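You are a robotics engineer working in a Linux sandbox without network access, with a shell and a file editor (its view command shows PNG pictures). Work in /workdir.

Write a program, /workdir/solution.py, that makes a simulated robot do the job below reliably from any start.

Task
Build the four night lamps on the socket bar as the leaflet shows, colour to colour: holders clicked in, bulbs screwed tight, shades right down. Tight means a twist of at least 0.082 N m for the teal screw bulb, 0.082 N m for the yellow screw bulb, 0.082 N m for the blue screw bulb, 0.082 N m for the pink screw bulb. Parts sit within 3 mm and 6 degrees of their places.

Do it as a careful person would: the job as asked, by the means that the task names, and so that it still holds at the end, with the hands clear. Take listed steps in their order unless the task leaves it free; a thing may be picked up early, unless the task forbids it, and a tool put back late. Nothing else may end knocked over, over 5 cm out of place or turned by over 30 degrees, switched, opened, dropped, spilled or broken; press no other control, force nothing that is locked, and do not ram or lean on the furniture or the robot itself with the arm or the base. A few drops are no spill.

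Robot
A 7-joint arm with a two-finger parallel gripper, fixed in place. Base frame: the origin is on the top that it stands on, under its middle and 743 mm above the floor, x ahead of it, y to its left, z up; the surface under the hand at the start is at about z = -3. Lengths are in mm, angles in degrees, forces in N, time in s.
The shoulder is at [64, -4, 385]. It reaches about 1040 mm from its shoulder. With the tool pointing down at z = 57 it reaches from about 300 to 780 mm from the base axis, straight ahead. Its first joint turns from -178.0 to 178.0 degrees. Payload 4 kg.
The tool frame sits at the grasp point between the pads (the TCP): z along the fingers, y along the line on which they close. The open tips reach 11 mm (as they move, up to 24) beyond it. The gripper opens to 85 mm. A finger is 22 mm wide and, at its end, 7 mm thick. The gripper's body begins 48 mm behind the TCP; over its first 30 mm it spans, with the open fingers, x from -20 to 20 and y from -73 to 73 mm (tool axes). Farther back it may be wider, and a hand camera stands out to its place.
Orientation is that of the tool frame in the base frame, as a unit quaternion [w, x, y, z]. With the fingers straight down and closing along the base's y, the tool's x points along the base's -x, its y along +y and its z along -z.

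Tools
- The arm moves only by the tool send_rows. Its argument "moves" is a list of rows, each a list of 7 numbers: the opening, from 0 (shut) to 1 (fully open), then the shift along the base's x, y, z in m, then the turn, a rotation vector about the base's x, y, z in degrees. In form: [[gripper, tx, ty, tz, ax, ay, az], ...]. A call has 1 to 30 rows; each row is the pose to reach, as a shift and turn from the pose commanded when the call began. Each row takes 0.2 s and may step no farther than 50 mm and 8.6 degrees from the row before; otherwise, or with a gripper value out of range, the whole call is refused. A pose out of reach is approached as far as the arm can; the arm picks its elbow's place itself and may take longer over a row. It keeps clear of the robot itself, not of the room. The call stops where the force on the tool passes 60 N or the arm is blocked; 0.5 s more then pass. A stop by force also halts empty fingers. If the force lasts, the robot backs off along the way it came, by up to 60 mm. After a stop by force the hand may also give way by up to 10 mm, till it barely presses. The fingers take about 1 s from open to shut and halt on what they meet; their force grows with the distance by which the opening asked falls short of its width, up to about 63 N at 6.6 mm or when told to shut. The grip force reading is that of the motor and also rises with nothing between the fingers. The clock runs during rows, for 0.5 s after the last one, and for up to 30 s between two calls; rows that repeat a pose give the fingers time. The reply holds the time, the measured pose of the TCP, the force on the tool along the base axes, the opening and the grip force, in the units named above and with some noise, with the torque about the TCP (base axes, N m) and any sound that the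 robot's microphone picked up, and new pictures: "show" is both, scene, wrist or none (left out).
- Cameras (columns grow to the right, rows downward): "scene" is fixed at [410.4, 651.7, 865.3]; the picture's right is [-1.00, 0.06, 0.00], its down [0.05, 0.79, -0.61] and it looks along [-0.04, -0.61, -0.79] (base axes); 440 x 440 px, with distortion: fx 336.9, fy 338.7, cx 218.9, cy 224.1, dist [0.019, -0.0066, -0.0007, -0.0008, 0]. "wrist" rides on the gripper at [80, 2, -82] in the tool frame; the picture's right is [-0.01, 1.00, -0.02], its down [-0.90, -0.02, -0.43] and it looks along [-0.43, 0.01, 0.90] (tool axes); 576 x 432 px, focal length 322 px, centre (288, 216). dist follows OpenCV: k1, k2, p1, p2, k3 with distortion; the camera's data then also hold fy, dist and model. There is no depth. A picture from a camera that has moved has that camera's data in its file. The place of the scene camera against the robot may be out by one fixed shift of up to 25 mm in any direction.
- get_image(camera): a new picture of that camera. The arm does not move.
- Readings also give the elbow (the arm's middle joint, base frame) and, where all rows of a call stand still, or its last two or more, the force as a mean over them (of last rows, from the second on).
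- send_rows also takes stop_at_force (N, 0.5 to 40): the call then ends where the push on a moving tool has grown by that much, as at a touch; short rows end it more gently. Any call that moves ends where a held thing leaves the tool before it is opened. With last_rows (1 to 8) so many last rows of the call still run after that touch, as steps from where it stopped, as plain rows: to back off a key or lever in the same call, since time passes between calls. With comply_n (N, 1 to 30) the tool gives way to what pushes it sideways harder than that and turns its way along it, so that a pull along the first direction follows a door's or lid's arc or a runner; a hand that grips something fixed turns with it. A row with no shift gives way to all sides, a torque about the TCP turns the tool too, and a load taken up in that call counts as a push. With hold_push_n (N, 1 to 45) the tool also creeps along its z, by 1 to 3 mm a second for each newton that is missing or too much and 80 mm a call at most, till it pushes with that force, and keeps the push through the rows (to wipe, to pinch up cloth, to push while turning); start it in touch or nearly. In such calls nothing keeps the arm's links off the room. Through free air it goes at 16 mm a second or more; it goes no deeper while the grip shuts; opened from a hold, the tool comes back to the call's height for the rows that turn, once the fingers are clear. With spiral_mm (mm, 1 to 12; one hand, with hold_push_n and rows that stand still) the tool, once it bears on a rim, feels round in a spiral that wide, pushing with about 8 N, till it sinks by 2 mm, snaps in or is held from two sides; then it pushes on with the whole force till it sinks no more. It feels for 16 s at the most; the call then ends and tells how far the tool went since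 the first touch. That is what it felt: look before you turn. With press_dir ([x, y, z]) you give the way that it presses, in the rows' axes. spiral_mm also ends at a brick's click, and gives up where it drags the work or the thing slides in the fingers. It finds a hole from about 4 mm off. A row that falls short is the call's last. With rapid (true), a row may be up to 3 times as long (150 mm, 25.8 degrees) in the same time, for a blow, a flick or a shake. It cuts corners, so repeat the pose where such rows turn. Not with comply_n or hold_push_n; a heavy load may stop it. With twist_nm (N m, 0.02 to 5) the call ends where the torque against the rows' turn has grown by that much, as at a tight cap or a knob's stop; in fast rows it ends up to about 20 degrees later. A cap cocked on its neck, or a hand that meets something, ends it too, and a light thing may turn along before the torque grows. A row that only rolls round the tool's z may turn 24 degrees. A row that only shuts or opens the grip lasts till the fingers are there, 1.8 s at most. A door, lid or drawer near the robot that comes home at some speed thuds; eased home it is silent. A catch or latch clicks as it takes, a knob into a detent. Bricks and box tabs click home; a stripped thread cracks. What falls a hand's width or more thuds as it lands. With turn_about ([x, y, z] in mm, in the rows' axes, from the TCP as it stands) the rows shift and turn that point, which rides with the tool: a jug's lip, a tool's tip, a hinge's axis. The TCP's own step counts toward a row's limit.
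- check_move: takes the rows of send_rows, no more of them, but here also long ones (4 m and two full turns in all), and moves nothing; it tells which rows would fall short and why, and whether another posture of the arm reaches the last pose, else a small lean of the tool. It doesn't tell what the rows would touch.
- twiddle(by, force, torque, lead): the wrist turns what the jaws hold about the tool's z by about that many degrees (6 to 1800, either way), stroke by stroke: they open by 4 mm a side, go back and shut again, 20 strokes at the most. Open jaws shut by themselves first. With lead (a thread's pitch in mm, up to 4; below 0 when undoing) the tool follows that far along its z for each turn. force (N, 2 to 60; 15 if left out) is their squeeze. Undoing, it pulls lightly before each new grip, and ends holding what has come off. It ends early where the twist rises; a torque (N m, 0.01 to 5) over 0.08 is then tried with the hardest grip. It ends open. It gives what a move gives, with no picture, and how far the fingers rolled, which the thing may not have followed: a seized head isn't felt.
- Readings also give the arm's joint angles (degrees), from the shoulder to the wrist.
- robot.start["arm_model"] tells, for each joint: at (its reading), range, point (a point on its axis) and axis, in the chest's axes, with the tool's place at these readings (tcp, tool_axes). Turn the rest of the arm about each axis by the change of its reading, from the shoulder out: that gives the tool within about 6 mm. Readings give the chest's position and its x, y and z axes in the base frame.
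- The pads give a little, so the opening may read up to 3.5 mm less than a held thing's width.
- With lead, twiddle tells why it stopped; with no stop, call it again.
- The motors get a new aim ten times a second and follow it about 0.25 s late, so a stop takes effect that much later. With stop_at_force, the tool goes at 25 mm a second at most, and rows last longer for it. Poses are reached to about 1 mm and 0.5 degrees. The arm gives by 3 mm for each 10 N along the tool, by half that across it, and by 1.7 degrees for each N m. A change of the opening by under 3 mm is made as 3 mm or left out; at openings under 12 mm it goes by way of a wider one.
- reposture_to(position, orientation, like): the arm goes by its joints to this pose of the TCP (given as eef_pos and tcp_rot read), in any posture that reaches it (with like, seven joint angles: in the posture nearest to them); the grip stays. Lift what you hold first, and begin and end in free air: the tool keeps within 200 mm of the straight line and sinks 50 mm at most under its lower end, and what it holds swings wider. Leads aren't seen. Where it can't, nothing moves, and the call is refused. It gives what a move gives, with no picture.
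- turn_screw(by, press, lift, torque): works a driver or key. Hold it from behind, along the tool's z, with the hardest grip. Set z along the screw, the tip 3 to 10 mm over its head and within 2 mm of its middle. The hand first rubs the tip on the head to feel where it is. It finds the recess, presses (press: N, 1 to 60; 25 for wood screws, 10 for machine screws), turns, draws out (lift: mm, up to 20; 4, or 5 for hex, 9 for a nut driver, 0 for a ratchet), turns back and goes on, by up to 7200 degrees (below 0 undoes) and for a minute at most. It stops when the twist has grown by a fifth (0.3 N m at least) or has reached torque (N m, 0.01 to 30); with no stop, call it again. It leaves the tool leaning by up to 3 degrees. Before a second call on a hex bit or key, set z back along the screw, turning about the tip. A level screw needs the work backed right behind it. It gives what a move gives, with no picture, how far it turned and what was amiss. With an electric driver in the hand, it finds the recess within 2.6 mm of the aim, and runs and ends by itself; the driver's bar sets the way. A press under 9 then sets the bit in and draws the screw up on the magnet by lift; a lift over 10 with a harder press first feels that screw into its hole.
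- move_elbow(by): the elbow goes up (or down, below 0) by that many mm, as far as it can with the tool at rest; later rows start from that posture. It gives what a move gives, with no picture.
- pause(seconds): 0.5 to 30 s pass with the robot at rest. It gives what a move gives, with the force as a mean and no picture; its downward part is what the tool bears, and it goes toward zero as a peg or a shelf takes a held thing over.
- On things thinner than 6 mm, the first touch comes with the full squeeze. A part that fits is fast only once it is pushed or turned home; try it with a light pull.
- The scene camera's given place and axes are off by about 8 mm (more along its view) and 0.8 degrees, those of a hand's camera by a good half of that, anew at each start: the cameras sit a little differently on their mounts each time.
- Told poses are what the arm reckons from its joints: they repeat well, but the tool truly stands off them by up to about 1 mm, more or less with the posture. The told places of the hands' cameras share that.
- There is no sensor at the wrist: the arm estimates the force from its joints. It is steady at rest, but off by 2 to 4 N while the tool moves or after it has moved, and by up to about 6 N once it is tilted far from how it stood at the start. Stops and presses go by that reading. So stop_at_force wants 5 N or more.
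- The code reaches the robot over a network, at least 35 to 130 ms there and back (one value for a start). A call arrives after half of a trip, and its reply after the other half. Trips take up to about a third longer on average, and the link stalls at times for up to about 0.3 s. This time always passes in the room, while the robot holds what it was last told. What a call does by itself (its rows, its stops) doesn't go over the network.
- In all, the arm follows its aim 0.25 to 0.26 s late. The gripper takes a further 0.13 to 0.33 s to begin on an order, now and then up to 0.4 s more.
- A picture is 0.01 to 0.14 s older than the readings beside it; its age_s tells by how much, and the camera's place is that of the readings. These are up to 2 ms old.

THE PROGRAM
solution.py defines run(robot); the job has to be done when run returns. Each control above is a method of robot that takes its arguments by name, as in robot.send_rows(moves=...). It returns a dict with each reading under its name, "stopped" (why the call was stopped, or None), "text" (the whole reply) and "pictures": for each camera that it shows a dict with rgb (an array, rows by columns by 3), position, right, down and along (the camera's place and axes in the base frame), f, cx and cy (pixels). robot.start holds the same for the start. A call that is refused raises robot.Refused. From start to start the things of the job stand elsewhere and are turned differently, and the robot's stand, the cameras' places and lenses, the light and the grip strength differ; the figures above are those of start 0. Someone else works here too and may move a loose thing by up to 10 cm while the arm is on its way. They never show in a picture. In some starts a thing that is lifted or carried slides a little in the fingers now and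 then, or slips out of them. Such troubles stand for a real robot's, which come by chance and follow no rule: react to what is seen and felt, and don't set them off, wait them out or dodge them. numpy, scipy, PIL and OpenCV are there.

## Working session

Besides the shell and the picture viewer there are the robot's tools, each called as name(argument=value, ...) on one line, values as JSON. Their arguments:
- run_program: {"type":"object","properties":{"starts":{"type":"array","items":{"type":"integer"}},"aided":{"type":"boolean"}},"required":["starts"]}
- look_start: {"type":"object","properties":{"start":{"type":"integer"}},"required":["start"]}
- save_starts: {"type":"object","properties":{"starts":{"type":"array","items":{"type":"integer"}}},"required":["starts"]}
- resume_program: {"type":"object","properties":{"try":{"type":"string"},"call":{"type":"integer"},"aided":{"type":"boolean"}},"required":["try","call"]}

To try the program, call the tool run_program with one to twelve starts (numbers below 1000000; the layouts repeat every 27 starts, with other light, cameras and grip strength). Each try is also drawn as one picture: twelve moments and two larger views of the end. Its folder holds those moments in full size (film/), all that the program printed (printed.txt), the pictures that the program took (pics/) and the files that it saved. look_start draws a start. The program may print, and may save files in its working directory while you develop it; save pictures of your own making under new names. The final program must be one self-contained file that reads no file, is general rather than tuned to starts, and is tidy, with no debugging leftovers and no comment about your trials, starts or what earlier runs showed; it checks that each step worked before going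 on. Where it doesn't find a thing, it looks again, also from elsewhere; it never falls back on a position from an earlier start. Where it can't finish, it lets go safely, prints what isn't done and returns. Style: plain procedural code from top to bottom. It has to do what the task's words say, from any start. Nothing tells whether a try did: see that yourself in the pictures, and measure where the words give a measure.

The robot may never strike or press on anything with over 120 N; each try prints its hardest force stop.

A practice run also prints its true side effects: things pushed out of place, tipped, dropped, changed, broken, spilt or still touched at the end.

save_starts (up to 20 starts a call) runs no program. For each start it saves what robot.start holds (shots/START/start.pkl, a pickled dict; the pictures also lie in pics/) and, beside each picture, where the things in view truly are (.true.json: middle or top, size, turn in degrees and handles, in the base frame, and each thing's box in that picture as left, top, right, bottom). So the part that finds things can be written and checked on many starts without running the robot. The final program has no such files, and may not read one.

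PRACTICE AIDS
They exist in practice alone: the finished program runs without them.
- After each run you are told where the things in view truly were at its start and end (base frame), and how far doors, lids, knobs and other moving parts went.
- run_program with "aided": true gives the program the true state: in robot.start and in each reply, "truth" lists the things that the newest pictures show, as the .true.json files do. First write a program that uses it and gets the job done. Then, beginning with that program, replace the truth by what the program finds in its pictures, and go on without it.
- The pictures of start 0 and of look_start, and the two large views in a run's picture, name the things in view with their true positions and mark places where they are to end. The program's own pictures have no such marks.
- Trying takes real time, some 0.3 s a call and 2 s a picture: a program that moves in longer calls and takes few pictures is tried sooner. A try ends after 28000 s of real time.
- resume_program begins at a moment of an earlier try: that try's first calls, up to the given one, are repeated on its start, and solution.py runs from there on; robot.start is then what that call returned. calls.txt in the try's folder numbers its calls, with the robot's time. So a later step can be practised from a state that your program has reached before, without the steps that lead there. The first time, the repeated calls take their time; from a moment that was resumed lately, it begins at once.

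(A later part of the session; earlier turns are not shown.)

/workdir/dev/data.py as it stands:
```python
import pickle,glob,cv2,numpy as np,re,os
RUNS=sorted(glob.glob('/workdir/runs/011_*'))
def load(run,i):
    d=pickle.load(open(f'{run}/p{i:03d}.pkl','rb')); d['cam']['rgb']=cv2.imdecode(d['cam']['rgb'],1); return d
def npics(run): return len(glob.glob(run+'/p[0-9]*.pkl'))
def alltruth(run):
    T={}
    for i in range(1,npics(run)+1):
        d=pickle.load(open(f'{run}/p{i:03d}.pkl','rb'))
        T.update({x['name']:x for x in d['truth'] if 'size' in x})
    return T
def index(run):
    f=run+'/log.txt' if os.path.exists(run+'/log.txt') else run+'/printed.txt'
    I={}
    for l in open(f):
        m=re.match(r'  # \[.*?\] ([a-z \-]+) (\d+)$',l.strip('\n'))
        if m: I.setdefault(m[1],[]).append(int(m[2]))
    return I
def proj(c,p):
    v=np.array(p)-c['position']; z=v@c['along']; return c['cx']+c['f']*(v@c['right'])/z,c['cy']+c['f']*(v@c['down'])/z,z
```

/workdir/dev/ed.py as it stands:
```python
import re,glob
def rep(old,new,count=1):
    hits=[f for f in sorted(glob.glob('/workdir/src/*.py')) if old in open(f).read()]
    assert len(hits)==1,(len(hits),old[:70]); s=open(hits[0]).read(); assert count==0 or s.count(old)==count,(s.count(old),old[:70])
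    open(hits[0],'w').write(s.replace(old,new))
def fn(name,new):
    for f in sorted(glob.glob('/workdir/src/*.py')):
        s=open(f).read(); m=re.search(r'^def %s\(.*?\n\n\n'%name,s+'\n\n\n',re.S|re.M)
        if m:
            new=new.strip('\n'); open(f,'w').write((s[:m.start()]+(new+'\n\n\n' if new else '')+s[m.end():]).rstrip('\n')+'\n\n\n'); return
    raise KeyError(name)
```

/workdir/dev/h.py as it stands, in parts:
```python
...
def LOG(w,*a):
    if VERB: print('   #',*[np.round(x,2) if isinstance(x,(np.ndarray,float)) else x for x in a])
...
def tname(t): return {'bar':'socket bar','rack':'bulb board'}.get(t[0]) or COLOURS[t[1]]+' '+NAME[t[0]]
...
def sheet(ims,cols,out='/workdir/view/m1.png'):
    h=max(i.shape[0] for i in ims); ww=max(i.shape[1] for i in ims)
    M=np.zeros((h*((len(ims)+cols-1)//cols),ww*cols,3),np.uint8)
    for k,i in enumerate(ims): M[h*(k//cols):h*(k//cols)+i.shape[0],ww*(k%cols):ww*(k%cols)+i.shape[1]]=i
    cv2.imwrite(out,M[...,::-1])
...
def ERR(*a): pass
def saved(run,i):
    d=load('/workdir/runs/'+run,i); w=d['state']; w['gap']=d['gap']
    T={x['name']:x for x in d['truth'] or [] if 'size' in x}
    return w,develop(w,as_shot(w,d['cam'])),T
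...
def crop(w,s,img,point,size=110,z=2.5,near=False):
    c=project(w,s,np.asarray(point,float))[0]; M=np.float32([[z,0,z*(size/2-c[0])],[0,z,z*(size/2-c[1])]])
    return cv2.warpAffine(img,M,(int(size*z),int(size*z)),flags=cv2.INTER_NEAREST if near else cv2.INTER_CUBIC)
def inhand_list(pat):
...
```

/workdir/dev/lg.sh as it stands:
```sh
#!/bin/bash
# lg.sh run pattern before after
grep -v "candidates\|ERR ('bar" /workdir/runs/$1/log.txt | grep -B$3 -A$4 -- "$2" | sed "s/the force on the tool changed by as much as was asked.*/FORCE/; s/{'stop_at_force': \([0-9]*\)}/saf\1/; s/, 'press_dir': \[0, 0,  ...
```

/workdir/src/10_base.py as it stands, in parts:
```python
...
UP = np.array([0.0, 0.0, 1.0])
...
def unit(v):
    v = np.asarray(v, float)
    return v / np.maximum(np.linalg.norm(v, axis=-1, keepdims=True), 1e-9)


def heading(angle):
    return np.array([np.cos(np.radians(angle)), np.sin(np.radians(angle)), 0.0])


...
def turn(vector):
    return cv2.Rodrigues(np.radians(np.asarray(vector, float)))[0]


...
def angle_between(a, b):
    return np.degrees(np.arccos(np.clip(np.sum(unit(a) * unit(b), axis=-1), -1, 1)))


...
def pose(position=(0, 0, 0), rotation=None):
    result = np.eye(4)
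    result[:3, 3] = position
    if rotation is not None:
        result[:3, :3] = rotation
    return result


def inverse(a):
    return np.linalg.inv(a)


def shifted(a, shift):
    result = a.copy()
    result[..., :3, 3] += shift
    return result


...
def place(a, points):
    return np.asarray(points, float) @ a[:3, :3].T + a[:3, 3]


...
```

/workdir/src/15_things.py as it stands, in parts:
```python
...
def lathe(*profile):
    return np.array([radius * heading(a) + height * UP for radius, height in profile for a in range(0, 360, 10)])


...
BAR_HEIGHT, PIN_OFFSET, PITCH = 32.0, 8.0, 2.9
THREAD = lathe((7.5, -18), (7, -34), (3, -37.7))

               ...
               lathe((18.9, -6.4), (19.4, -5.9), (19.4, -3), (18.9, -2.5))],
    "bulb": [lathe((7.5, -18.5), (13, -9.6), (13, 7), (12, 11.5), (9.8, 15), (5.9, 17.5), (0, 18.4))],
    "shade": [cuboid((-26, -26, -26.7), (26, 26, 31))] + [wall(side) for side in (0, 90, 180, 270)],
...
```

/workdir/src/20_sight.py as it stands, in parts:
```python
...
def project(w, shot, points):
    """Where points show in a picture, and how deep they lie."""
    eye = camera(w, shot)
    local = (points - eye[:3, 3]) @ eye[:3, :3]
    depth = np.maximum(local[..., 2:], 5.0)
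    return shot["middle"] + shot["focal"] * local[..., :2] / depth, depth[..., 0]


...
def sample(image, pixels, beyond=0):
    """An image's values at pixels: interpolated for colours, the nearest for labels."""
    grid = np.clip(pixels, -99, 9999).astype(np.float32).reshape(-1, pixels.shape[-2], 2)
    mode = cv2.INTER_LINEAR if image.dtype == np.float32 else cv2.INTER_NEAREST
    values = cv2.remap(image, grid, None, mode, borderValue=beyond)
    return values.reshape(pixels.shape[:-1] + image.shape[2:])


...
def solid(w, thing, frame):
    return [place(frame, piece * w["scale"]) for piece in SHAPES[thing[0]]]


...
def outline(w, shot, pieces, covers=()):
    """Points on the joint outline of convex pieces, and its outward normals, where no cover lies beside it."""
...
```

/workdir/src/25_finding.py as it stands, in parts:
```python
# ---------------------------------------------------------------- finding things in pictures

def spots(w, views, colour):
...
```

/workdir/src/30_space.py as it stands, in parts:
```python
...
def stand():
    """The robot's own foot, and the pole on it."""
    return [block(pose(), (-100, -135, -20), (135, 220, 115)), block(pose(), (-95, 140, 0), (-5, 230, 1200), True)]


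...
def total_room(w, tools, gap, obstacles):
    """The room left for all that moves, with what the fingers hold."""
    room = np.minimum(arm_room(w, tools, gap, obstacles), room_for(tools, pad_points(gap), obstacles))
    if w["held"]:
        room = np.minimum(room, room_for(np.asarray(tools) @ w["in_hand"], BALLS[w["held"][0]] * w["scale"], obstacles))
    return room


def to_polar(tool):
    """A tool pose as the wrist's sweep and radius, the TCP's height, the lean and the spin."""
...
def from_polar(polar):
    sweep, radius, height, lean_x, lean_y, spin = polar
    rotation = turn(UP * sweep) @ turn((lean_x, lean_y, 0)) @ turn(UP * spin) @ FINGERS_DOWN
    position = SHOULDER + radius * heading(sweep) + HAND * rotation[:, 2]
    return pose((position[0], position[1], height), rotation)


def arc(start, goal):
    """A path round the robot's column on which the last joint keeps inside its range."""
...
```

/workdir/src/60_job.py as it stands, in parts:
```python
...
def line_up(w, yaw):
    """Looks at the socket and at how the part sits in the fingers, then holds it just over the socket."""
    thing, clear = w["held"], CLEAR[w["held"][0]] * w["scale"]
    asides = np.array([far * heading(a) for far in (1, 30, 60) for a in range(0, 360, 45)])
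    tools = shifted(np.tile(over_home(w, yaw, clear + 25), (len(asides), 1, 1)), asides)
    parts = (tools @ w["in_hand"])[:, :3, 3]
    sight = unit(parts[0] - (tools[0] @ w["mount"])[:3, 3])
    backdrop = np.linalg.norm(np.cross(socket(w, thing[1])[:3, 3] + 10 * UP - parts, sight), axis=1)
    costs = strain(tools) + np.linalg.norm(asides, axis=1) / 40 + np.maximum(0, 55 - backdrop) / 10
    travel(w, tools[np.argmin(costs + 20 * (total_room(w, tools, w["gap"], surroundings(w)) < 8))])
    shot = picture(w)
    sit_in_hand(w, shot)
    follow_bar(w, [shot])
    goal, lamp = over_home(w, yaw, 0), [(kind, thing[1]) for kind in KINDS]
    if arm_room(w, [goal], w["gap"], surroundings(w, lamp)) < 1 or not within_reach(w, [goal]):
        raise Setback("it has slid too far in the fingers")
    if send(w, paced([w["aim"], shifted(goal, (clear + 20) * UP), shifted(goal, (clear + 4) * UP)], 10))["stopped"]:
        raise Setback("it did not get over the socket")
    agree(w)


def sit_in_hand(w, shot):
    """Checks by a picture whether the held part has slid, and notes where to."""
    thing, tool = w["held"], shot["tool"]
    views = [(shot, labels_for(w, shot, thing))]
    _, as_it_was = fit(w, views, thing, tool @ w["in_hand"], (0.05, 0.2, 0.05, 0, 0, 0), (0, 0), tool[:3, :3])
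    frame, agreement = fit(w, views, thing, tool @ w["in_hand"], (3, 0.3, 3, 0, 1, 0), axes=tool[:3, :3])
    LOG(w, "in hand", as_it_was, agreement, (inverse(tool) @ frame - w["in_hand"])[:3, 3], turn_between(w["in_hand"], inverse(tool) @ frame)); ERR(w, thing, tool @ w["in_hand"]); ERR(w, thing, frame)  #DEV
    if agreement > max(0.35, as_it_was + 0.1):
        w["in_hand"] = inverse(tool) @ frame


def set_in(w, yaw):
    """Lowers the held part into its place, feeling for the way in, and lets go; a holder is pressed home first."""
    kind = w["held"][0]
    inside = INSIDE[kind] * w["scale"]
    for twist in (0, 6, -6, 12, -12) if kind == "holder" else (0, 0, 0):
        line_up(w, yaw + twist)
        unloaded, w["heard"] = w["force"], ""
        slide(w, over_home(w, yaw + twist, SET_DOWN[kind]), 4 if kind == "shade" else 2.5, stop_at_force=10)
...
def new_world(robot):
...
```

```bash
cd /workdir && dev/lg.sh 014_start47 " t291 n7" 6 7 170; echo; dev/lg.sh 014_start48 " t111 n4" 5 3 170;  echo; dev/lg.sh 014_start39 " t1209 n19" 0 16 170
```

```text
 . t284 n7 [326.5, 303.5, 111.3] e [ 0.2 -0.1 -0.4] J [67, 49, 37, 106, -43, 51, 5] F [1.0, -1.3, 0.4] T 0.05 g19.9 27.6 55.5 IH [ 0.2 0. -1.2] t0/0
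 . t289 n22 [283.6, -87.4, 112.9] e [-0.4 0.2 -0.1] J [9, 38, 32, 137, -37, 22, 71] F [-0.6, 0.7, 1.1] T 0.09 g19.9 27.6 55.7 IH [ 0.1 -0.3 -0.6] t0/0
 # [289|347|42|p48] in hand 0.44 0.55 [-2.23 -0.04 5.08] [ 0. 0.01 -0. ]
 ERR ('holder', 3) at [281. -88. 87.] err [ 0.1 -0.4 -0.7] tilt 0.3/0 yawerr 0.4
 ERR ('holder', 3) at [278. -89. 83.] err [-2.9 -1.3 -5.3] tilt 0.3/0 yawerr 0.4
 # [289|347|42|p48] bar 0.88 [-0.01 -0.14 0.09] -0.01
 . t291 n7 [317.3, -87.1, 96.5] e [ 0.3 -0.2 -0.2] J [11, 43, 32, 131, -38, 25, 70] F [-0.1, -0.4, 1.3] T 0.07 g19.9 27.6 56.3 IH [ 1.7 -0. -6. ] t0/0
 . t293 n9 saf10 [317.1, -86.8, 87.6] e [0. 0. 0.] J [9, 44, 30, 131, -40, 23, 71] F [0.3, 0.0, 1.7] T 0.0 g19.9 27.6 55.4 stopped in row 8: the force on the tool changed
 # [293|354|42|p48] lowered 11.89 [0.4 0.4 0.4]
 . t295 n8 {'hold_push_n': 25} [317.0, -86.8, 87.6] e [0. 0. 0.] J [9, 44, 30, 131, -40, 23, 71] F [-1.6, 1.1, 25.7] T -0.01 g19.9 27.6 55.0 IH [ 1.8 0.3 -5.9] t0/0
 . t297 n8 {'hold_push_n': 45} [317.1, -86.8, 87.5] e [0. 0. 0.] J [9, 44, 30, 131, -40, 23, 71] F [-2.8, 0.8, 46.3] T -0.13 g19.9 27.6 55.8 IH [ 1.6 0.5 -6. ] t0/0
 # [297|361|42|p48] pressed 11.76 [-2.7 1.2 45. ] 
 . t298 n2 [317.0, -86.8, 87.5] e [ 0.6 -0.3 -11.2] J [8, 44, 29, 131, -40, 23, 71] F [0.5, 0.0, 13.3] T -0.01 g19.9 27.6 55.3 IH [ 1.6 0.4 -6. ] t0/0
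 . t299 n2 [316.9, -86.8, 87.5] e [ 0.3 -0.4 -14.2] J [8, 43, 29, 131, -40, 23, 71] F [1.2, -0.1, 4.2] T -0.01 g19.9 27.6 55.7 IH [ 1.6 0.5 -6. ] t0/0

 . t110 n21 [355.2, -117.2, 108.2] e [-0.6 0.1 -0.3] J [-3, 51, -6, 107, 33, 57, 11] F [-1.8, 3.1, -0.9] T 0.23 g21.1 28.4 79.8 IH [-0.2 -0.2 0.6] t0/1
 # [110|123|12|p22] in hand 0.27 0.47 [-0.38 -0.14 3.49] [0. 0.33 0. ]
 ERR ('holder', 1) at [ 349. -123. 83.] err [-0.4 0.2 0.7] tilt 0.3/1 yawerr 5.1
 ERR ('holder', 1) at [ 347. -124. 81.] err [-2.3 -1.2 -1.9] tilt 0.6/1 yawerr 5.1
 # [110|123|12|p22] bar 0.88 [-0.19 -0.16 0.03] 0.05
 . t111 n4 [357.8, -115.3, 90.1] e [-0.6 -0.2 0.1] J [-2, 54, -5, 106, 33, 56, 10] F [-2.7, 3.5, 1.8] T 0.41 g21.1 28.4 79.9 IH [ 0.8 0.2 -3.3] t0/1
 . t114 n9 saf10 [357.8, -115.5, 80.0] e [0. 0. 0.] J [-2, 56, -5, 106, 34, 55, 9] F [-2.4, 2.9, 1.9] T 0.52 g21.1 28.4 80.0 stopped in row 8: the force on the tool chang
 # [114|129|12|p22] lowered 11.77 [ 0.3 -0.6 0.1]
 . t116 n8 {'hold_push_n': 25} [358.3, -115.6, 72.6] e [0. 0. 0.] J [-2, 57, -5, 105, 34, 55, 9] F [-4.8, 4.7, 22.9] T -0.09 g21.1 28.4 79.6 IH [ 0.1 0.2 -3.3] t1/1

 . t1209 n19 [290.1, 88.2, 182.8] e [-0.2 -0.3 0.1] J [19, 23, 5, 132, -11, 35, -13] F [2.1, -0.9, -1.5] T -0.12 g45.8 51.7 36.4 IH [ 1.3 -0.3 5.5] t0/1
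 # [1209|1449|84|p137] in hand 0.26 0.6 [1.61 0.06 3.21] [ 0. -0.1 0. ]
 ERR ('shade', 2) at [288. 89. 152.] err [ 0.1 -0.1 5.7] tilt 0.2/1 yawerr -0.1
 ERR ('shade', 2) at [289. 89. 148.] err [ 1.1 -0.3 2.3] tilt 0.2/1 yawerr -0.1
 # [1209|1449|84|p137] bar 0.82 [ 0.3 -0.19 0.22] -0.03
 . t1210 n3 [289.0, 89.3, 165.5] e [-0.6 -0.2 0.1] J [19, 26, 4, 133, -12, 31, -12] F [1.3, -1.6, 1.7] T -0.15 g45.8 51.7 36.7 IH [ 0.4 -0.4 5.9] t0/1
 . t1214 n16 saf10 [289.8, 89.7, 114.3] e [0. 0. 0.] J [16, 35, 1, 134, -15, 20, -9] F [-0.4, 0.3, -0.1] T 0.0 g45.8 51.7 36.4 stopped in row 16: the force on the tool ch
 # [1214|1456|84|p137] lowered 8.48 [-1.7 1.9 -1.8]
 . t1232 n5 {'hold_push_n': 12, 'spiral_mm': 4} [290.9, 88.7, 110.6] e [0. 0. 0.] J [15, 36, 0, 134, -16, 19, -10] F [0.9, 2.6, 5.5] T -0.1 g45.8 51.7 36.5 IH [ 0.4 -0.8 
 # [1232|1515|84|p137] spiralled 4.78 [-0.4 4.2 3.8]
 . t1233 n5 [290.5, 88.9, 110.5] e [ 0.9 -0.6 5.2] J [15, 36, 1, 134, -15, 19, -10] F [1.1, 1.3, 19.4] T -0.24 g45.8 51.7 36.6 IH [ 0.7 -0.8 5.8] t0/0
 . t1234 n2 [290.4, 88.8, 110.5] e [ 0.9 -1.4 0.8] J [15, 36, 1, 134, -15, 19, -9] F [1.6, 2.0, 8.0] T -0.19 g45.8 51.7 36.4 IH [ 0.8 -0.9 5.8] t0/0
 . t1235 n2 [290.5, 89.8, 110.7] e [ 0.9 -1.3 -0.6] J [16, 36, 1, 134, -15, 19, -10] F [2.4, -1.3, 4.2] T -0.12 g45.8 51.7 36.2 IH [-0.2 0.1 6.2] t0/0
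 . t1237 n1 [290.4, 89.8, 110.6] e [-0.1 0. -0.1] J [16, 36, 1, 134, -15, 19, -10] F [2.1, -0.3, -2.4] T -0.15 g65.7 65.5 0.1 
 . t1238 n5 [290.0, 90.2, 154.4] e [-0.5 0.4 -1.3] J [18, 27, 4, 133, -13, 29, -12] F [2.1, 0.5, -2.2] T -0.26 g65.7 65.5 0.1 
 # [1238|1534|84|p137] ===== blue shade 3
 . t1240 n5 [321.0, 84.2, 197.8] e [-0.7 -0.6 -1. ] J [11, 34, 0, 111, -6, 61, -7] F [1.3, -0.4, 0.3] T -0.2 g85.0 85.1 0.0 
```

```bash
cd /workdir && grep -h -A1 "seated ('shade" runs/014_*/log.txt | grep -v "^--" | sed 's/.*seated (.shade., .) //; s/.*err \[/ [/; s/  */ /g' | paste - - | sed 's/tilt//; s/yawerr//' | paste - - | cut -c1-170; cat runs/014_start47/printed.txt; grep -h "pressed" runs/014_*/log.txt | sed 's/.*pressed //; s/\[.* \([-0-9.]\+\) *\]/:\1/; s/ //g' | tr '\n' ' '
```

```text
0.71 [-0.41 0.82 0.14]	 [ 0.3 -0.1 0.4]  0.2/0  -0.1	0.68 [ 0.45 0.76 -0.14]	 [ 0.3 -0.3 0.2]  0.3/0  0.4
0.66 [ 0.72 -0.45 -0.49]	 [-0.2 -0.3 -0.4]  0.6/0  -0.4	0.69 [0.3 0.3 0.02]	 [ 0.5 -0.7 0.2]  0.5/0  0.1
0.77 [-0.07 -0.93 -0.04]	 [ 0.6 -0.1 0.8]  0.5/0  0.6	0.7 [-0.01 -0.14 -0.42]	 [ 0. -0.6 0.5]  0.2/0  0.2
0.79 [-0.59 0.27 -0.25]	 [0.4 0.4 0.8]  0.4/0  0.1	0.73 [ 0.02 -0.06 -0.15]	 [-0.3 -0.6 -0.1]  1.2/1  -0.2
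0.76 [-0.57 -0.73 -0.08]	 [ 0.4 -0.2 0.4]  0.4/0  0.6	0.68 [ 0.32 -0.04 -0.13]	 [-0.6 -0.7 0.1]  0.0/0  -0.8
0.75 [-0.29 0.12 -0.5 ]	 [ 0.3 -0.8 -0.2]  0.4/0  0.5	0.72 [-0.74 0.91 0.37]	 [-0.5 -0.1 0.7]  0.2/0  0.3
0.74 [-0.44 0.3 0.06]	 [-0.6 0.1 -0.5]  0.5/0  0.1	0.71 [0.49 0.38 0.15]	 [ 0.6 -0. -0.5]  0.8/0  0.3
0.76 [-0.28 -1.22 -0.4 ]	 [-0. 0.4 -0.9]  0.3/0  -0.3	0.7 [-0.06 0.56 -0.42]	 [ 0.6 0.9 -0.9]  0.1/0  -0.5
0.75 [-0.52 -0.1 0.23]	 [-0.2 0.8 0.8]  0.3/0  0.4	0.71 [-0.05 -0.3 -0.36]	 [-0.6 0.7 0.1]  0.6/0  -0.3
0.73 [ 0.14 -0.58 -0.49]	 [-0.5 0.1 -0. ]  0.6/1  -0.0	0.72 [0.4 1.3 0.41]	 [0.6 0.6 0.8]  0.3/0  -0.5
0.74 [-0.09 0.77 -0.23]	 [ 0.5 -0.8 0.1]  0.6/0  -0.7	0.63 [ 0.25 0.32 -0.6 ]	 [ 0.8 0.2 -0.2]  0.7/0  0.1
0.77 [ 0.4 0.06 -0.18]	 [ 0.3 -0.3 0.4]  0.4/0  -0.1	0.75 [ 0.19 -0.72 -0.5 ]	 [-0. 0.2 0.1]  0.2/0  -0.3
0.75 [ 0.11 -0.62 -0.12]	 [-0.5 0.4 0. ]  0.1/0  0.0	0.71 [ 0.84 0.23 -0.57]	 [ 0.1 -0.5 -0.5]  0.2/0  0.2
0.79 [-0.51 0.38 0.13]	 [-0.1 -0.3 0.4]  0.3/0  0.6	0.73 [-0.1 -0.03 0.06]	 [0.3 0.6 0.2]  0.1/0  -0.2
0.73 [ 1.08 -0.04 -0.5 ]	 [-0.7 -0.3 0.2]  0.3/0  -0.2	0.77 [ 0.12 -0.13 0.18]	 [-0. 0.3 1. ]  0.2/0  0.1
0.75 [0.01 0.01 0.38]	 [-0.4 0. 1.1]  0.3/0  0.4	0.65 [-0.24 -0.77 -1.07]	 [-0.3 0.2 -0.9]  0.1/0  0.4
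0.7 [-0.62 -0.15 -0.06]	 [0. 0.6 0.4]  0.6/0  0.4	
All four lamps are built.
-0.55:22.snap -1.57:23.7snap -0.26:23.3snap -0.84:21.1snap 0.47:16.4snap 14.15:44.7 -0.12:23.4snap 0.07:26.3snap -0.03:22.7snap -0.3:23.6snap 0.07:22.5snap -0.25:23.snap -0.05:22.5snap -0.3:23.2snap -0.0:20.2snap 0.02:21.snap 11.76:45. -0.62:23.5snap -2.32:37.9snap -0.25:22.3snap 0.03:21.7snap -2.09:37.snap -0.01:22.snap -0.41:21.4snap 0.34:22.6snap -0.38:24.snap 14.44:46. -0.61:46.7snap -0.43:25.9snap -0.06:22.5snap 0.12:25.2snap 0.1:24.7snap -0.1:25.5snap -0.28:25.snap -0.25:25.3snap -0.21:22.3snap -0.42:24.6snap -0.14:19.6snap 
```

```bash
cd /workdir && dev/lg.sh 014_start39 "pressed 14.15" 11 0 170; python3 - <<'E'
exec(open('dev/ed.py').read())
fn('sit_in_hand','''
def sit_in_hand(w, shot):
    """A held part may slide or tip under its weight: checks by a picture how it sits, and notes a clear change."""
    thing, tool = w["held"], shot["tool"]
    downs = unit(np.array([w["down at pick"], -tool[2, :3]]) * (1, 0, 1))
    across = unit(np.cross((0, 1, 0), (w["as gripped"] - w["mount"])[:3, 3]))
    lengths, tilts = np.arange(-5, 21, 0.5), (0, 5, -5, 10, -10, 16, -16, 23, -23)
    slides = lengths[:, None] * downs[:, None]
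    plays = np.array([a * across + (0, b, 0) for a in (-0.8, 0, 0.8) for b in (-0.8, -0.4, 0, 0.4, 0.8)])
    holds = [w["as gripped"] @ pose(rotation=turn(tilt * w["as gripped"][1, :3])) for tilt in tilts]
    shifts = (slides[:, :, None] + plays) @ tool[:3, :3].T
    scores = np.array([edge_strength(w, shot, thing, tool @ hold, shifts).max(axis=-1) for hold in holds])
    scores *= (1 - np.abs(tilts) / 250)[:, None, None] * np.where(lengths < 0, 1 + lengths / 60, 1 - lengths / 300)
    scores[0, :, lengths == 0] *= 1.08
    tilt, down, length = np.unravel_index(np.argmax(scores), scores.shape)
    w["in_hand"] = shifted(holds[tilt], slides[down, length])
    LOG(w, "in hand", scores[0, 0, 10], scores.max(), slides[down, length], tilts[tilt]); ERR(w, thing, tool @ w["in_hand"])  #DEV
''')
rep('''# ---------------------------------------------------------------- finding things in pictures
''','''def edge_strength(w, shot, thing, frame, shifts):
    """For each of some shifts of a held part, how strong a picture's edges are along its whole outline."""
    thread = [place(frame, THREAD * w["scale"])] if thing[0] == "bulb" else []
    points, normals = outline(w, shot, solid(w, thing, frame) + thread)
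    pixels = project(w, shot, points + shifts[..., None, :])[0]
    image = np.sqrt(cv2.GaussianBlur(shot["rgb"], (0, 0), 1.0))
    across, along = [np.linalg.norm(sample(image, pixels + way) - sample(image, pixels - way), axis=-1)
                     for way in (normals, normals[:, ::-1] * (1, -1))]
    return np.tanh(np.maximum(across - 1.5 * along, 0) / 0.06).mean(axis=-1)


# ---------------------------------------------------------------- finding things in pictures
''')
E
cat > dev/t12.py <<'E'
exec(open('/workdir/dev/h.py').read())
L=inhand_list(sys.argv[1]); rng=np.random.default_rng(1); R={}
for run,k,t,e,tl in L:
    w,s,T=saved(run,k); ih=w['in_hand'].copy(); true=shifted(ih,e)
    w['down at pick']=(ih@inverse(w['at'][t]))[:3,:3]@-UP
    for mode in (sys.argv[2],):
        w['as gripped']=ih.copy()
        if mode=='put': w['as gripped']=shifted(ih,unit(s['tool'][2,:3]*(1,0,1))*rng.uniform(3,7))
        if mode=='pick': w['as gripped']=shifted(ih,-unit(w['down at pick']*(1,0,1))*rng.uniform(3,7))
        if mode=='tilt': w['as gripped']=ih@pose(rotation=turn(12*ih[1,:3]))
        sit_in_hand(w,s); d=(inverse(true)@w['in_hand']); lat=np.hypot(*d[:2,3]); a=angle_between(d[:3,2],UP)
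        R.setdefault((mode,t[0]),[]).append((lat,abs(d[2,3]),a))
        if mode=='none' and (not np.allclose(w['in_hand'],ih) or np.abs(e).max()>2): print(run,k,t,e,'->',(w['in_hand']-ih)[:3,3],'tilt',a.round())
for k,v in sorted(R.items()): print(k,len(v),*[np.percentile(np.array(v)[:,c],[50,75,90,100]).round(1) for c in range(3)])
E
time (python3 dev/t12.py '01[24]_*' none > /tmp/o1 & python3 dev/t12.py '01[24]_*' put >/tmp/o2; wait;  python3 dev/t12.py '01[24]_*' pick >> /tmp/o1 & python3 dev/t12.py '01[24]_*' tilt >>/tmp/o2; wait); cat /tmp/o1 /tmp/o2
```

```text
 . t177 n7 [335.1, 376.5, 108.3] e [0. 0.4 0.1] J [33, 50, -31, 101, 38, 39, -39] F [0.1, 0.9, -2.7] T -0.03 g18.7 26.8 46.8 IH [ 0. -0.4 0.5] t0/0
 . t180 n8 [296.2, 243.1, 108.7] e [-0. 0.3 0. ] J [27, 40, -25, 126, 45, 23, -40] F [0.9, 0.0, 0.3] T -0.11 g18.7 26.8 47.3 IH [-0.3 -0.1 -0.1] t0/0
 # [180|234|32|p34] in hand 0.59 0.59 [-0.19 0.09 -0.03] [ 0. -0.08 0. ]
 ERR ('holder', 0) at [296. 243. 85.] err [0.3 0.5 0. ] tilt 0.3/0 yawerr -0.6
 ERR ('holder', 0) at [296. 243. 85.] err [0.2 0.3 0. ] tilt 0.3/0 yawerr -0.6
 # [180|234|32|p34] bar 0.88 [0.06 0.08 0.37] -0.01
 . t182 n6 [316.9, 263.7, 87.7] e [-0.6 -0.4 -0.4] J [28, 44, -23, 121, 46, 22, -39] F [3.5, -1.1, 0.9] T -0.08 g18.7 26.5 44.9 IH [ 0. -0.1 -0.1] t0/0
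 . t183 n8 saf10 [317.5, 264.2, 82.2] e [0. 0. 0.] J [29, 45, -22, 121, 47, 21, -40] F [2.1, 0.1, 1.5] T -0.1 g18.7 26.5 45.5 stopped in row 6: the force on the tool chan
 # [183|240|32|p34] lowered 14.35 [-1.4 1.2 0.6]
 . t186 n8 {'hold_push_n': 25} [317.5, 264.4, 82.2] e [0. 0. 0.] J [29, 45, -22, 121, 46, 22, -40] F [-1.0, -2.7, 23.9] T -0.28 g18.7 26.5 44.9 IH [-0.1 -0.9 -0.6] t0/0
 . t188 n8 {'hold_push_n': 45} [317.8, 265.0, 82.0] e [0. 0. 0.] J [30, 45, -22, 121, 46, 21, -40] F [-2.5, -4.8, 45.6] T -0.53 g18.7 26.5 44.9 IH [-0.2 0.1 -0.8] t0/1
 # [188|248|32|p34] pressed 14.15 [-6. -3.7 44.7] 
014_start31 98 ('bulb', 3) [-0.2 -0.6  0.4] -> [0.1  0.   0.49] tilt 0.0
014_start31 107 ('shade', 0) [-0.2 -0.2  0.3] -> [0. 0. 1.] tilt 0.0
014_start39 68 ('bulb', 0) [-0.6 -0.1  0.8] -> [-1.47  0.    2.02] tilt 0.0
014_start39 85 ('bulb', 2) [-0.6  0.2  0.4] -> [-2.09  0.    2.81] tilt 0.0
014_start39 98 ('bulb', 3) [-0.   0.2  1. ] -> [-1.77  0.    2.42] tilt 0.0
014_start39 137 ('shade', 2) [ 1.3 -0.3  5.5] -> [0.85 0.   4.42] tilt 0.0
014_start45 59 ('bulb', 0) [ 0.1 -0.4  0.2] -> [-3.84  0.    3.93] tilt 5.0
014_start45 78 ('bulb', 2) [-0.  -0.1  1.1] -> [-3.78  0.    5.29] tilt 5.0
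014_start45 95 ('bulb', 3) [ 0.7 -0.2  0.2] -> [-1.79  0.    2.41] tilt 0.0
014_start48 94 ('bulb', 2) [ 0.1 -0.   0.2] -> [-2.1   0.    2.14] tilt 0.0
014_start48 140 ('shade', 1) [0.6 0.  0.9] -> [0.19 0.   0.98] tilt 0.0
014_start54 82 ('bulb', 2) [-0.3  0.1  0.1] -> [-1.06  0.    1.06] tilt 0.0
014_start55 119 ('shade', 0) [ 0.1 -0.1  6.8] -> [0.03 0.   7.  ] tilt 0.0
014_start56 804 ('shade', 3) [ 3.2  0.6 13.5] -> [ 2.88  0.   14.72] tilt 0.0
('none', 'bulb') 34 [0.6 1.2 2.9 5.6] [0.3 0.6 0.8 0.9] [0. 0. 0. 5.]
('none', 'holder') 38 [0.5 0.9 1.  1.3] [0.4 0.6 0.9 1.5] [0. 0. 0. 0.]
('none', 'shade') 33 [0.5 0.7 0.9 1.1] [0.5 0.8 1.  1.4] [0. 0. 0. 0.]
('pick', 'bulb') 34 [1.  2.9 3.6 5.1] [0.4 0.7 1.  3.1] [ 0.  0.  0. 10.]
('pick', 'holder') 38 [0.6 1.  1.2 3.5] [1.1 1.5 1.9 2.3] [0. 0. 5. 5.]
('pick', 'shade') 33 [0.5 0.7 0.9 1. ] [0.6 1.  1.4 2.1] [0. 0. 0. 0.]
('put', 'bulb') 34 [0.5 0.7 1.  2.3] [0.8 1.1 1.6 3.1] [0. 0. 5. 5.]
('put', 'holder') 38 [0.5 0.9 1.  1.3] [1.1 1.6 2.  7.6] [ 0.  0.  5. 10.]
('put', 'shade') 33 [0.5 0.7 0.9 1.1] [0.5 1.  1.4 2.1] [0. 0. 0. 0.]
('tilt', 'bulb') 34 [1.  3.  3.9 5.1] [0.6 0.9 1.2 2.4] [ 7.  7. 12. 12.]
('tilt', 'holder') 38 [0.5 0.9 1.2 2.8] [1.  1.7 2.1 2.6] [ 2.  7. 12. 12.]
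('tilt', 'shade') 33 [0.5 0.7 0.9 1.1] [0.6 0.9 1.2 2.6] [ 2.  2.  2. 17.]
real	0m33.919s
user	1m5.918s
sys	0m0.937s
```

```bash
cd /workdir && dev/lg.sh 014_start39 "pressed 14.15" 0 32 170 | grep -v "n1 \|n5 \|n6 "; grep -A1 "180|234|32|p34. bar" runs/014_start39/log.txt; cat > /tmp/a.py <<'E'
exec(open('/workdir/dev/h.py').read())
ims=[]
for run,k in (('014_start45',59),('014_start39',85),('014_start48',94)):
    w,s,T=saved(run,k); t=w['held']; f=s['tool']@w['in_hand']
    pts,n=outline(w,s,solid(w,t,f)+[place(f,THREAD*w['scale'])]); px=project(w,s,pts)[0]; c0=place(f,(0,0,-8)); c=project(w,s,c0)[0]
    I=crop(w,s,np.uint8(255*(s['raw']/255.)**.6),c0,200,4)
    for p in px: q=(p-c+100)*4; cv2.circle(I,(int(q[0]+.5),int(q[1]+.5)),1,(0,255,0),-1)
    ims.append(I[:,180:620])
sheet(ims,3)
E
python3 /tmp/a.py
```

```text
 # [188|248|32|p34] pressed 14.15 [-6. -3.7 44.7] 
 . t189 n2 [317.6, 264.8, 82.1] e [ 1.3 0.7 -11.1] J [30, 45, -21, 121, 47, 20, -41] F [1.5, 0.0, 16.0] T -0.45 g18.7 26.5 44.8 IH [-0.8 -0.7 -0.7] t1/1
 . t190 n2 [317.5, 264.7, 82.1] e [ 1.7 0.4 -14.9] J [30, 45, -21, 121, 47, 20, -41] F [3.1, 1.3, 5.6] T -0.36 g18.7 26.5 44.8 IH [-0.7 -0.7 -0.7] t1/1
 # [193|255|32|p34] ===== teal holder 4
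 # [196|258|33|p35] elbow [38.2, 38.9, -12.4, 109.4, 14.1, 47.0, 0.6] 0.43
 . t200 n13 [281.2, 246.6, 142.0] e [0.2 0.3 0.1] J [9, 35, -29, 138, -27, 0, -28] F [1.0, -1.6, 0.5] T 0.0 g85.0 85.1 0.1 
 . t205 n21 [315.9, 237.5, 147.1] e [-0.4 0.1 -0.2] J [69, 31, 17, 134, 43, 8, 24] F [-0.8, 0.2, -2.2] T -0.18 g85.0 85.1 0.1 
 ERR ('holder', 0) at [318. 265. 56.] err [ 0.8 -0.1 0. ] tilt 0.0/1 yawerr -1.7
 # [205|270|34|p37] plan 0.01 of 1577 pick [ 46. 370. 80. 0. -0. 2.] put [ 46. 369. 68. 0. -0. 5.] 26.66 44.66
 . t210 n12 [317.6, 264.5, 125.1] e [-0.2 -0.4 0.1] J [44, 36, -1, 121, 1, 22, 1] F [2.3, -1.0, -0.1] T -0.14 g44.7 45.2 0.1 
 # [210|273|34|p38] last look 0.67 [-0.23 0.22 -0.03]
 ERR ('holder', 0) at [318. 265. 56.] err [ 0.8 -0.1 0. ] tilt 0.0/1 yawerr -1.7
 . t213 n11 saf12 [317.7, 264.9, 79.5] e [-0.1 0. -0.5] J [44, 43, -1, 121, 1, 15, 1] F [1.1, -1.3, 2.0] T -0.13 g44.7 45.2 0.1 
 . t217 n7 [318.1, 265.7, 125.2] e [0.3 0.8 0.2] J [45, 36, 0, 120, 1, 22, 1] F [1.1, 0.1, -0.2] T -0.05 g18.7 26.8 46.8 IH [ 0. -0.4 0.8] t0/1
 . t219 n4 [296.2, 242.9, 108.5] e [-0.2 -0.1 -0.1] J [44, 37, -1, 127, 2, 16, 2] F [2.4, -1.2, 0.3] T -0.15 g18.7 26.8 46.7 IH [-0.1 -0.2 0.1] t0/1
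 # [219|284|34|p39] in hand 0.61 0.61 [-0.55 0.17 0.49] [ 0. -0.11 -0. ]
 ERR ('holder', 0) at [296. 243. 85.] err [0.1 0. 0. ] tilt 0.1/1 yawerr -1.8
 ERR ('holder', 0) at [296. 242. 84.] err [-0.1 -0.5 -0.5] tilt 0.2/1 yawerr -1.8
 # [219|284|34|p39] bar 0.88 [ 0.01 -0.23 -0.07] 0.01
 . t223 n8 saf10 [317.9, 264.2, 73.8] e [0.3 0.2 3.5] J [44, 44, 0, 121, 2, 14, 1] F [1.3, -1.7, 7.6] T -0.36 g18.7 26.8 47.1 IH [-0.1 0.2 0.4] t0/1
 # [223|290|34|p39] lowered 6.48 [ 0.9 -1.1 5.8]
 . t225 n8 {'hold_push_n': 25} [317.8, 264.2, 67.2] e [0. 0. 0.] J [44, 44, 0, 121, 2, 13, 1] F [0.7, -3.8, 25.2] T -0.39 g18.7 26.8 46.3 snap IH [ 0.5 -0.4 -0.2] t0/1
 # [225|294|35|p39] pressed -0.12 [ 0.3 -3.2 23.4] snap
 . t226 n2 [317.8, 264.1, 67.2] e [-0.1 0.7 -5.8] J [44, 44, -1, 122, 2, 12, 1] F [2.6, 0.5, 10.1] T -0.41 g18.7 26.8 46.2 IH [ 0.6 -0.3 -0.2] t0/1
 . t227 n2 [317.9, 264.1, 67.2] e [-0.5 0.4 -7.9] J [44, 44, -1, 121, 2, 13, 2] F [2.3, 0.3, 5.5] T -0.38 g18.7 26.8 46.4 IH [ 0.5 -0.4 -0.2] t0/1
  # [180|234|32|p34] bar 0.88 [0.06 0.08 0.37] -0.01
      ERR ('bar', 5) at [295. 133.  27.] err [ 0.2 -0.1  0.6] tilt 0.0/0 yawerr 0.3
```

View /workdir/view/m1.png

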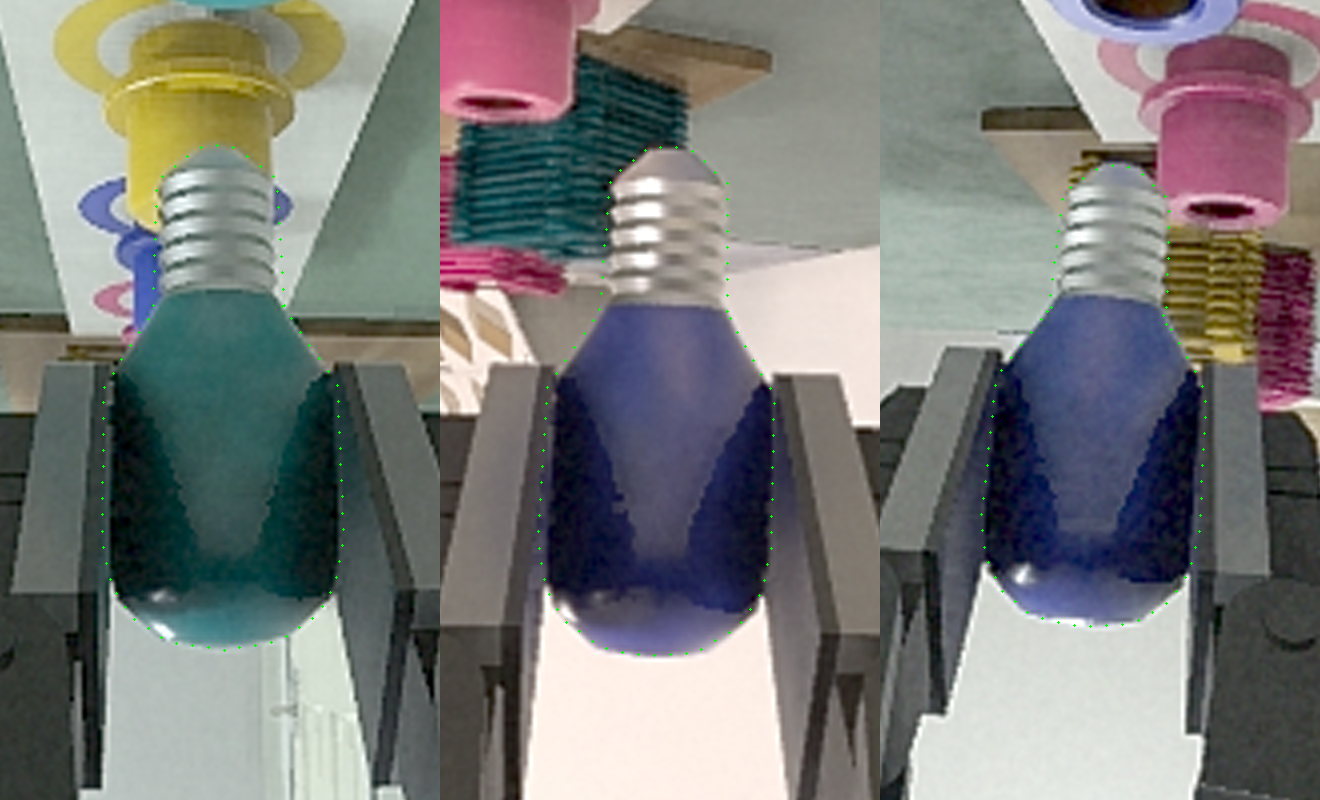

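```bash
cd /workdir && cat > /tmp/a.py <<'E'
exec(open('/workdir/dev/h.py').read())
L=inhand_list('01[24]_*'); R=[]; S=[]
for run,k,t,e,tl in L:
    if t[0]!='bulb': continue
    w,s,T=saved(run,k); f=s['tool']@shifted(w['in_hand'],e*.5); S.append(np.array(sorted(T[tname(t)]['size']))/w['scale'])
    los=unit(w['in_hand'][:3,3]-w['mount'][:3,3])
    if abs(los@w['in_hand'][:3,2])>0.8: continue
    pts,n=outline(w,s,solid(w,t,f)+[place(f,THREAD*w['scale'])]); px,d=project(w,s,pts)
    im=np.sqrt(cv2.GaussianBlur(s['rgb'],(0,0),.8)); o=np.arange(-4,4.01,.25)
    g=np.linalg.norm(sample(im,px[:,None]+(o+.7)[:,None]*n[:,None])-sample(im,px[:,None]+(o-.7)[:,None]*n[:,None]),axis=-1)
    loc=place(inverse(f),pts)/w['scale']
    R+=[(z,np.hypot(x,y),o[i]*dd/s['focal']/w['scale']) for (x,y,z),i,dd,m in zip(loc,g.argmax(1),d,g.max(1)) if m>0.04]
R=np.array(R); print(np.mean(S,0))
for a in np.arange(-38,19,2):
    m=(R[:,0]>=a)&(R[:,0]<a+2)
    if m.sum()>3: print('z%d r%.1f off %.2f n%d;'%(a+1,R[m,1].mean(),np.mean(np.clip(R[m,2],*np.percentile(R[m,2],[20,80]))),m.sum()),end=' ')
E
python3 /tmp/a.py
```

```text
[25.82 25.82 56.05]
z-37 r3.4 off 0.15 n89; z-35 r6.4 off -0.39 n90; z-33 r7.0 off -0.16 n157; z-31 r7.1 off -0.46 n44; z-29 r7.2 off -0.51 n53; z-27 r7.2 off -0.55 n50; z-25 r7.3 off -0.56 n47; z-23 r7.3 off -0.64 n44; z-21 r7.4 off -0.69 n39; z-19 r7.5 off -0.08 n57; z-17 r8.4 off -0.01 n41; z-15 r9.6 off 0.04 n48; z-13 r10.9 off 0.02 n55; z-11 r12.2 off 0.31 n55; z-9 r13.0 off 0.40 n221; z-7 r13.0 off 0.00 n61; z-5 r13.0 off -0.04 n66; z-3 r13.0 off -0.15 n61; z-1 r13.0 off -0.43 n62; z1 r13.0 off -0.45 n68; z3 r13.0 off -0.42 n64; z5 r13.0 off -0.53 n60; z7 r12.9 off -0.52 n105; z9 r12.6 off -0.34 n68; z11 r12.0 off -0.20 n139; z13 r11.1 off 0.03 n76; z15 r9.7 off -0.31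 n251; z17 r6.0 off -0.17 n164; z19 r1.2 off -0.37 n21; 
```

```bash
cd /workdir && python3 - <<'E'
exec(open('dev/ed.py').read())
rep("lathe((7.5, -18.5), (13, -9.6), (13, 7), (12, 11.5), (9.8, 15), (5.9, 17.5), (0, 18.4))","lathe((7.4, -18.5), (13, -10), (12.4, 7), (11.7, 11.5), (9.6, 14.9), (5.9, 17.3), (0, 18.1))")
rep("THREAD = lathe((7.5, -18), (7, -34), (3, -37.7))","THREAD = lathe((6.8, -18), (6.8, -33.5), (3, -37.7))")
E
(python3 dev/t12.py '01[24]_*' none > /tmp/o1 & python3 dev/t12.py '01[24]_*' put >/tmp/o2; wait;  python3 dev/t12.py '01[24]_*' pick >> /tmp/o1 & python3 dev/t12.py '01[24]_*' tilt >>/tmp/o2; wait); cat /tmp/o1 /tmp/o2 | grep -v "', 'shade\|', 'holder"
```

```text
014_start31 98 ('bulb', 3) [-0.2 -0.6  0.4] -> [-0.29  0.   -1.47] tilt 5.0
014_start31 107 ('shade', 0) [-0.2 -0.2  0.3] -> [0. 0. 1.] tilt 0.0
014_start39 137 ('shade', 2) [ 1.3 -0.3  5.5] -> [0.85 0.   4.42] tilt 0.0
014_start48 140 ('shade', 1) [0.6 0.  0.9] -> [0.19 0.   0.98] tilt 0.0
014_start55 110 ('bulb', 2) [-0.1  1.  -0.4] -> [-0.29  0.   -1.47] tilt 0.0
014_start55 119 ('shade', 0) [ 0.1 -0.1  6.8] -> [0.03 0.   7.  ] tilt 0.0
014_start56 804 ('shade', 3) [ 3.2  0.6 13.5] -> [ 2.88  0.   14.72] tilt 0.0
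014_start57 502 ('bulb', 3) [-0.3  0.4 -0.5] -> [-0.29  0.   -1.47] tilt 0.0
('none', 'bulb') 34 [0.5 0.7 1.  2.3] [0.4 0.7 0.9 1.9] [0. 0. 0. 5.]
('pick', 'bulb') 34 [0.7 1.4 2.3 3.2] [0.6 0.9 1.6 2.1] [ 0.  0.  0. 10.]
('put', 'bulb') 34 [0.5 0.7 1.  2.3] [0.7 0.9 1.7 4.8] [ 0.  0.  5. 10.]
('tilt', 'bulb') 34 [0.6 1.1 2.2 3. ] [0.4 0.7 1.2 1.9] [ 2.  10.7 12.  12. ]
```

```bash
cd /workdir && python3 - <<'E'
exec(open('dev/ed.py').read())
rep("lengths, tilts = np.arange(-5, 21, 0.5), (0, 5, -5, 10, -10, 16, -16, 23, -23)","lengths, tilts = np.r_[0, -5:-2, 2:21:0.5], (0, 8, -8, 15, -15, 23, -23)")
rep("scores[0, :, lengths == 0] *= 1.08","scores[0, 0, 0] *= 1.11")
rep('scores[0, 0, 10], scores.max()','scores[0, 0, 0], scores.max()')
E
cat > /tmp/a.py <<'E'
exec(open('/workdir/dev/h.py').read())
class R: pass
for k in range(27):
    r=R(); r.start=pickle.load(open('/workdir/shots/%d/start.pkl'%k,'rb')); w=new_world(r)
    lean=10*heading(-50); g=from_polar((70,350,410,lean[1],-8-lean[0],-50))
    rm=total_room(w,arc(w['tool'],g),85,stand())
    print(k,to_polar(w['tool'])[[0,1,2,5]].round(),np.round(w['joints']),rm[0].round(),rm.min().round())
E
python3 /tmp/a.py
```

```text
0 [ 51. 391. 354. 129.] [ 47.  15.  -5. 100.   1.  66. 128.] 30.0 30.0
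1 [ 88. 453. 276.  92.] [ 81.  28. -10.  96.   5.  57.  88.] 30.0 30.0
2 [ 58. 390. 351. 122.] [ 54.  15.  -5. 100.   1.  65. 120.] 30.0 30.0
3 [ 46. 499. 343. 134.] [ 46.  29.   0.  80.  -0.  71. 134.] 30.0 30.0
4 [ 82. 431. 351.  98.] [79. 20. -4. 93.  1. 67. 97.] 30.0 30.0
5 [ 33. 397. 280. 147.] [ 15.  22. -24. 106.  11.  54. 136.] 30.0 30.0
6 [ 29. 384. 341. 150.] [ -2.  19. -41. 102.  14.  64. 137.] 30.0 30.0
7 [ 50. 503. 342. 130.] [ 53.  29.   5.  80.  -3.  71. 132.] 30.0 30.0
8 [ 51. 532. 248. 129.] [ 46.  39.  -7.  82.   5.  60. 125.] 30.0 30.0
9 [ 84. 534. 259.  96.] [84. 38.  0. 80. -0. 62. 97.] 30.0 30.0
10 [ 34. 422. 268. 146.] [ 19.  26. -20. 103.  11.  53. 136.] 30.0 30.0
11 [ 49. 525. 281. 131.] [ 44.  36.  -8.  80.   5.  64. 127.] 30.0 30.0
12 [ 64. 501. 327. 116.] [ 60.  30.  -7.  81.   4.  69. 113.] 30.0 30.0
13 [  -8.  484.  272. -172.] [  20.   36.   45.   92.  -28.   64. -148.] 30.0 30.0
14 [ 22. 487. 326. 157.] [ -1.  33. -39.  84.  22.  70. 139.] 30.0 30.0
15 [  4. 483. 271. 176.] [-29.  44. -59.  90.  40.  69. 143.] 30.0 30.0
16 [  1. 484. 258. 179.] [-32.  46. -58.  90.  41.  67. 146.] 30.0 30.0
17 [ 31. 491. 316. 149.] [ 15.  32. -25.  84.  14.  68. 137.] 30.0 30.0
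18 [ 43. 498. 324. 137.] [ 36.  30. -11.  82.   6.  68. 132.] 30.0 30.0
19 [ 16. 485. 344. 164.] [-12.  35. -48.  82.  26.  75. 142.] 30.0 30.0
20 [ 73. 484. 289. 107.] [ 69.  30.  -6.  89.   3.  61. 104.] 30.0 30.0
21 [ 19. 468. 346. 161.] [-10.  32. -47.  85.  24.  73. 141.] 30.0 30.0
22 [ 45. 462. 247. 135.] [ 39.  31.  -8.  97.   6.  53. 130.] 30.0 30.0
23 [ 23. 479. 247. 157.] [  2.  37. -35.  93.  24.  58. 136.] 30.0 30.0
24 [ 41. 449. 286. 139.] [ 33.  26. -10.  96.   6.  58. 134.] 30.0 30.0
25 [108. 475. 289.  72.] [ 98.  30. -15.  91.   8.  61.  65.] 19.0 16.0
26 [  5. 450. 312. 175.] [-34.  41. -68.  92.  39.  74. 140.] 30.0 30.0
```

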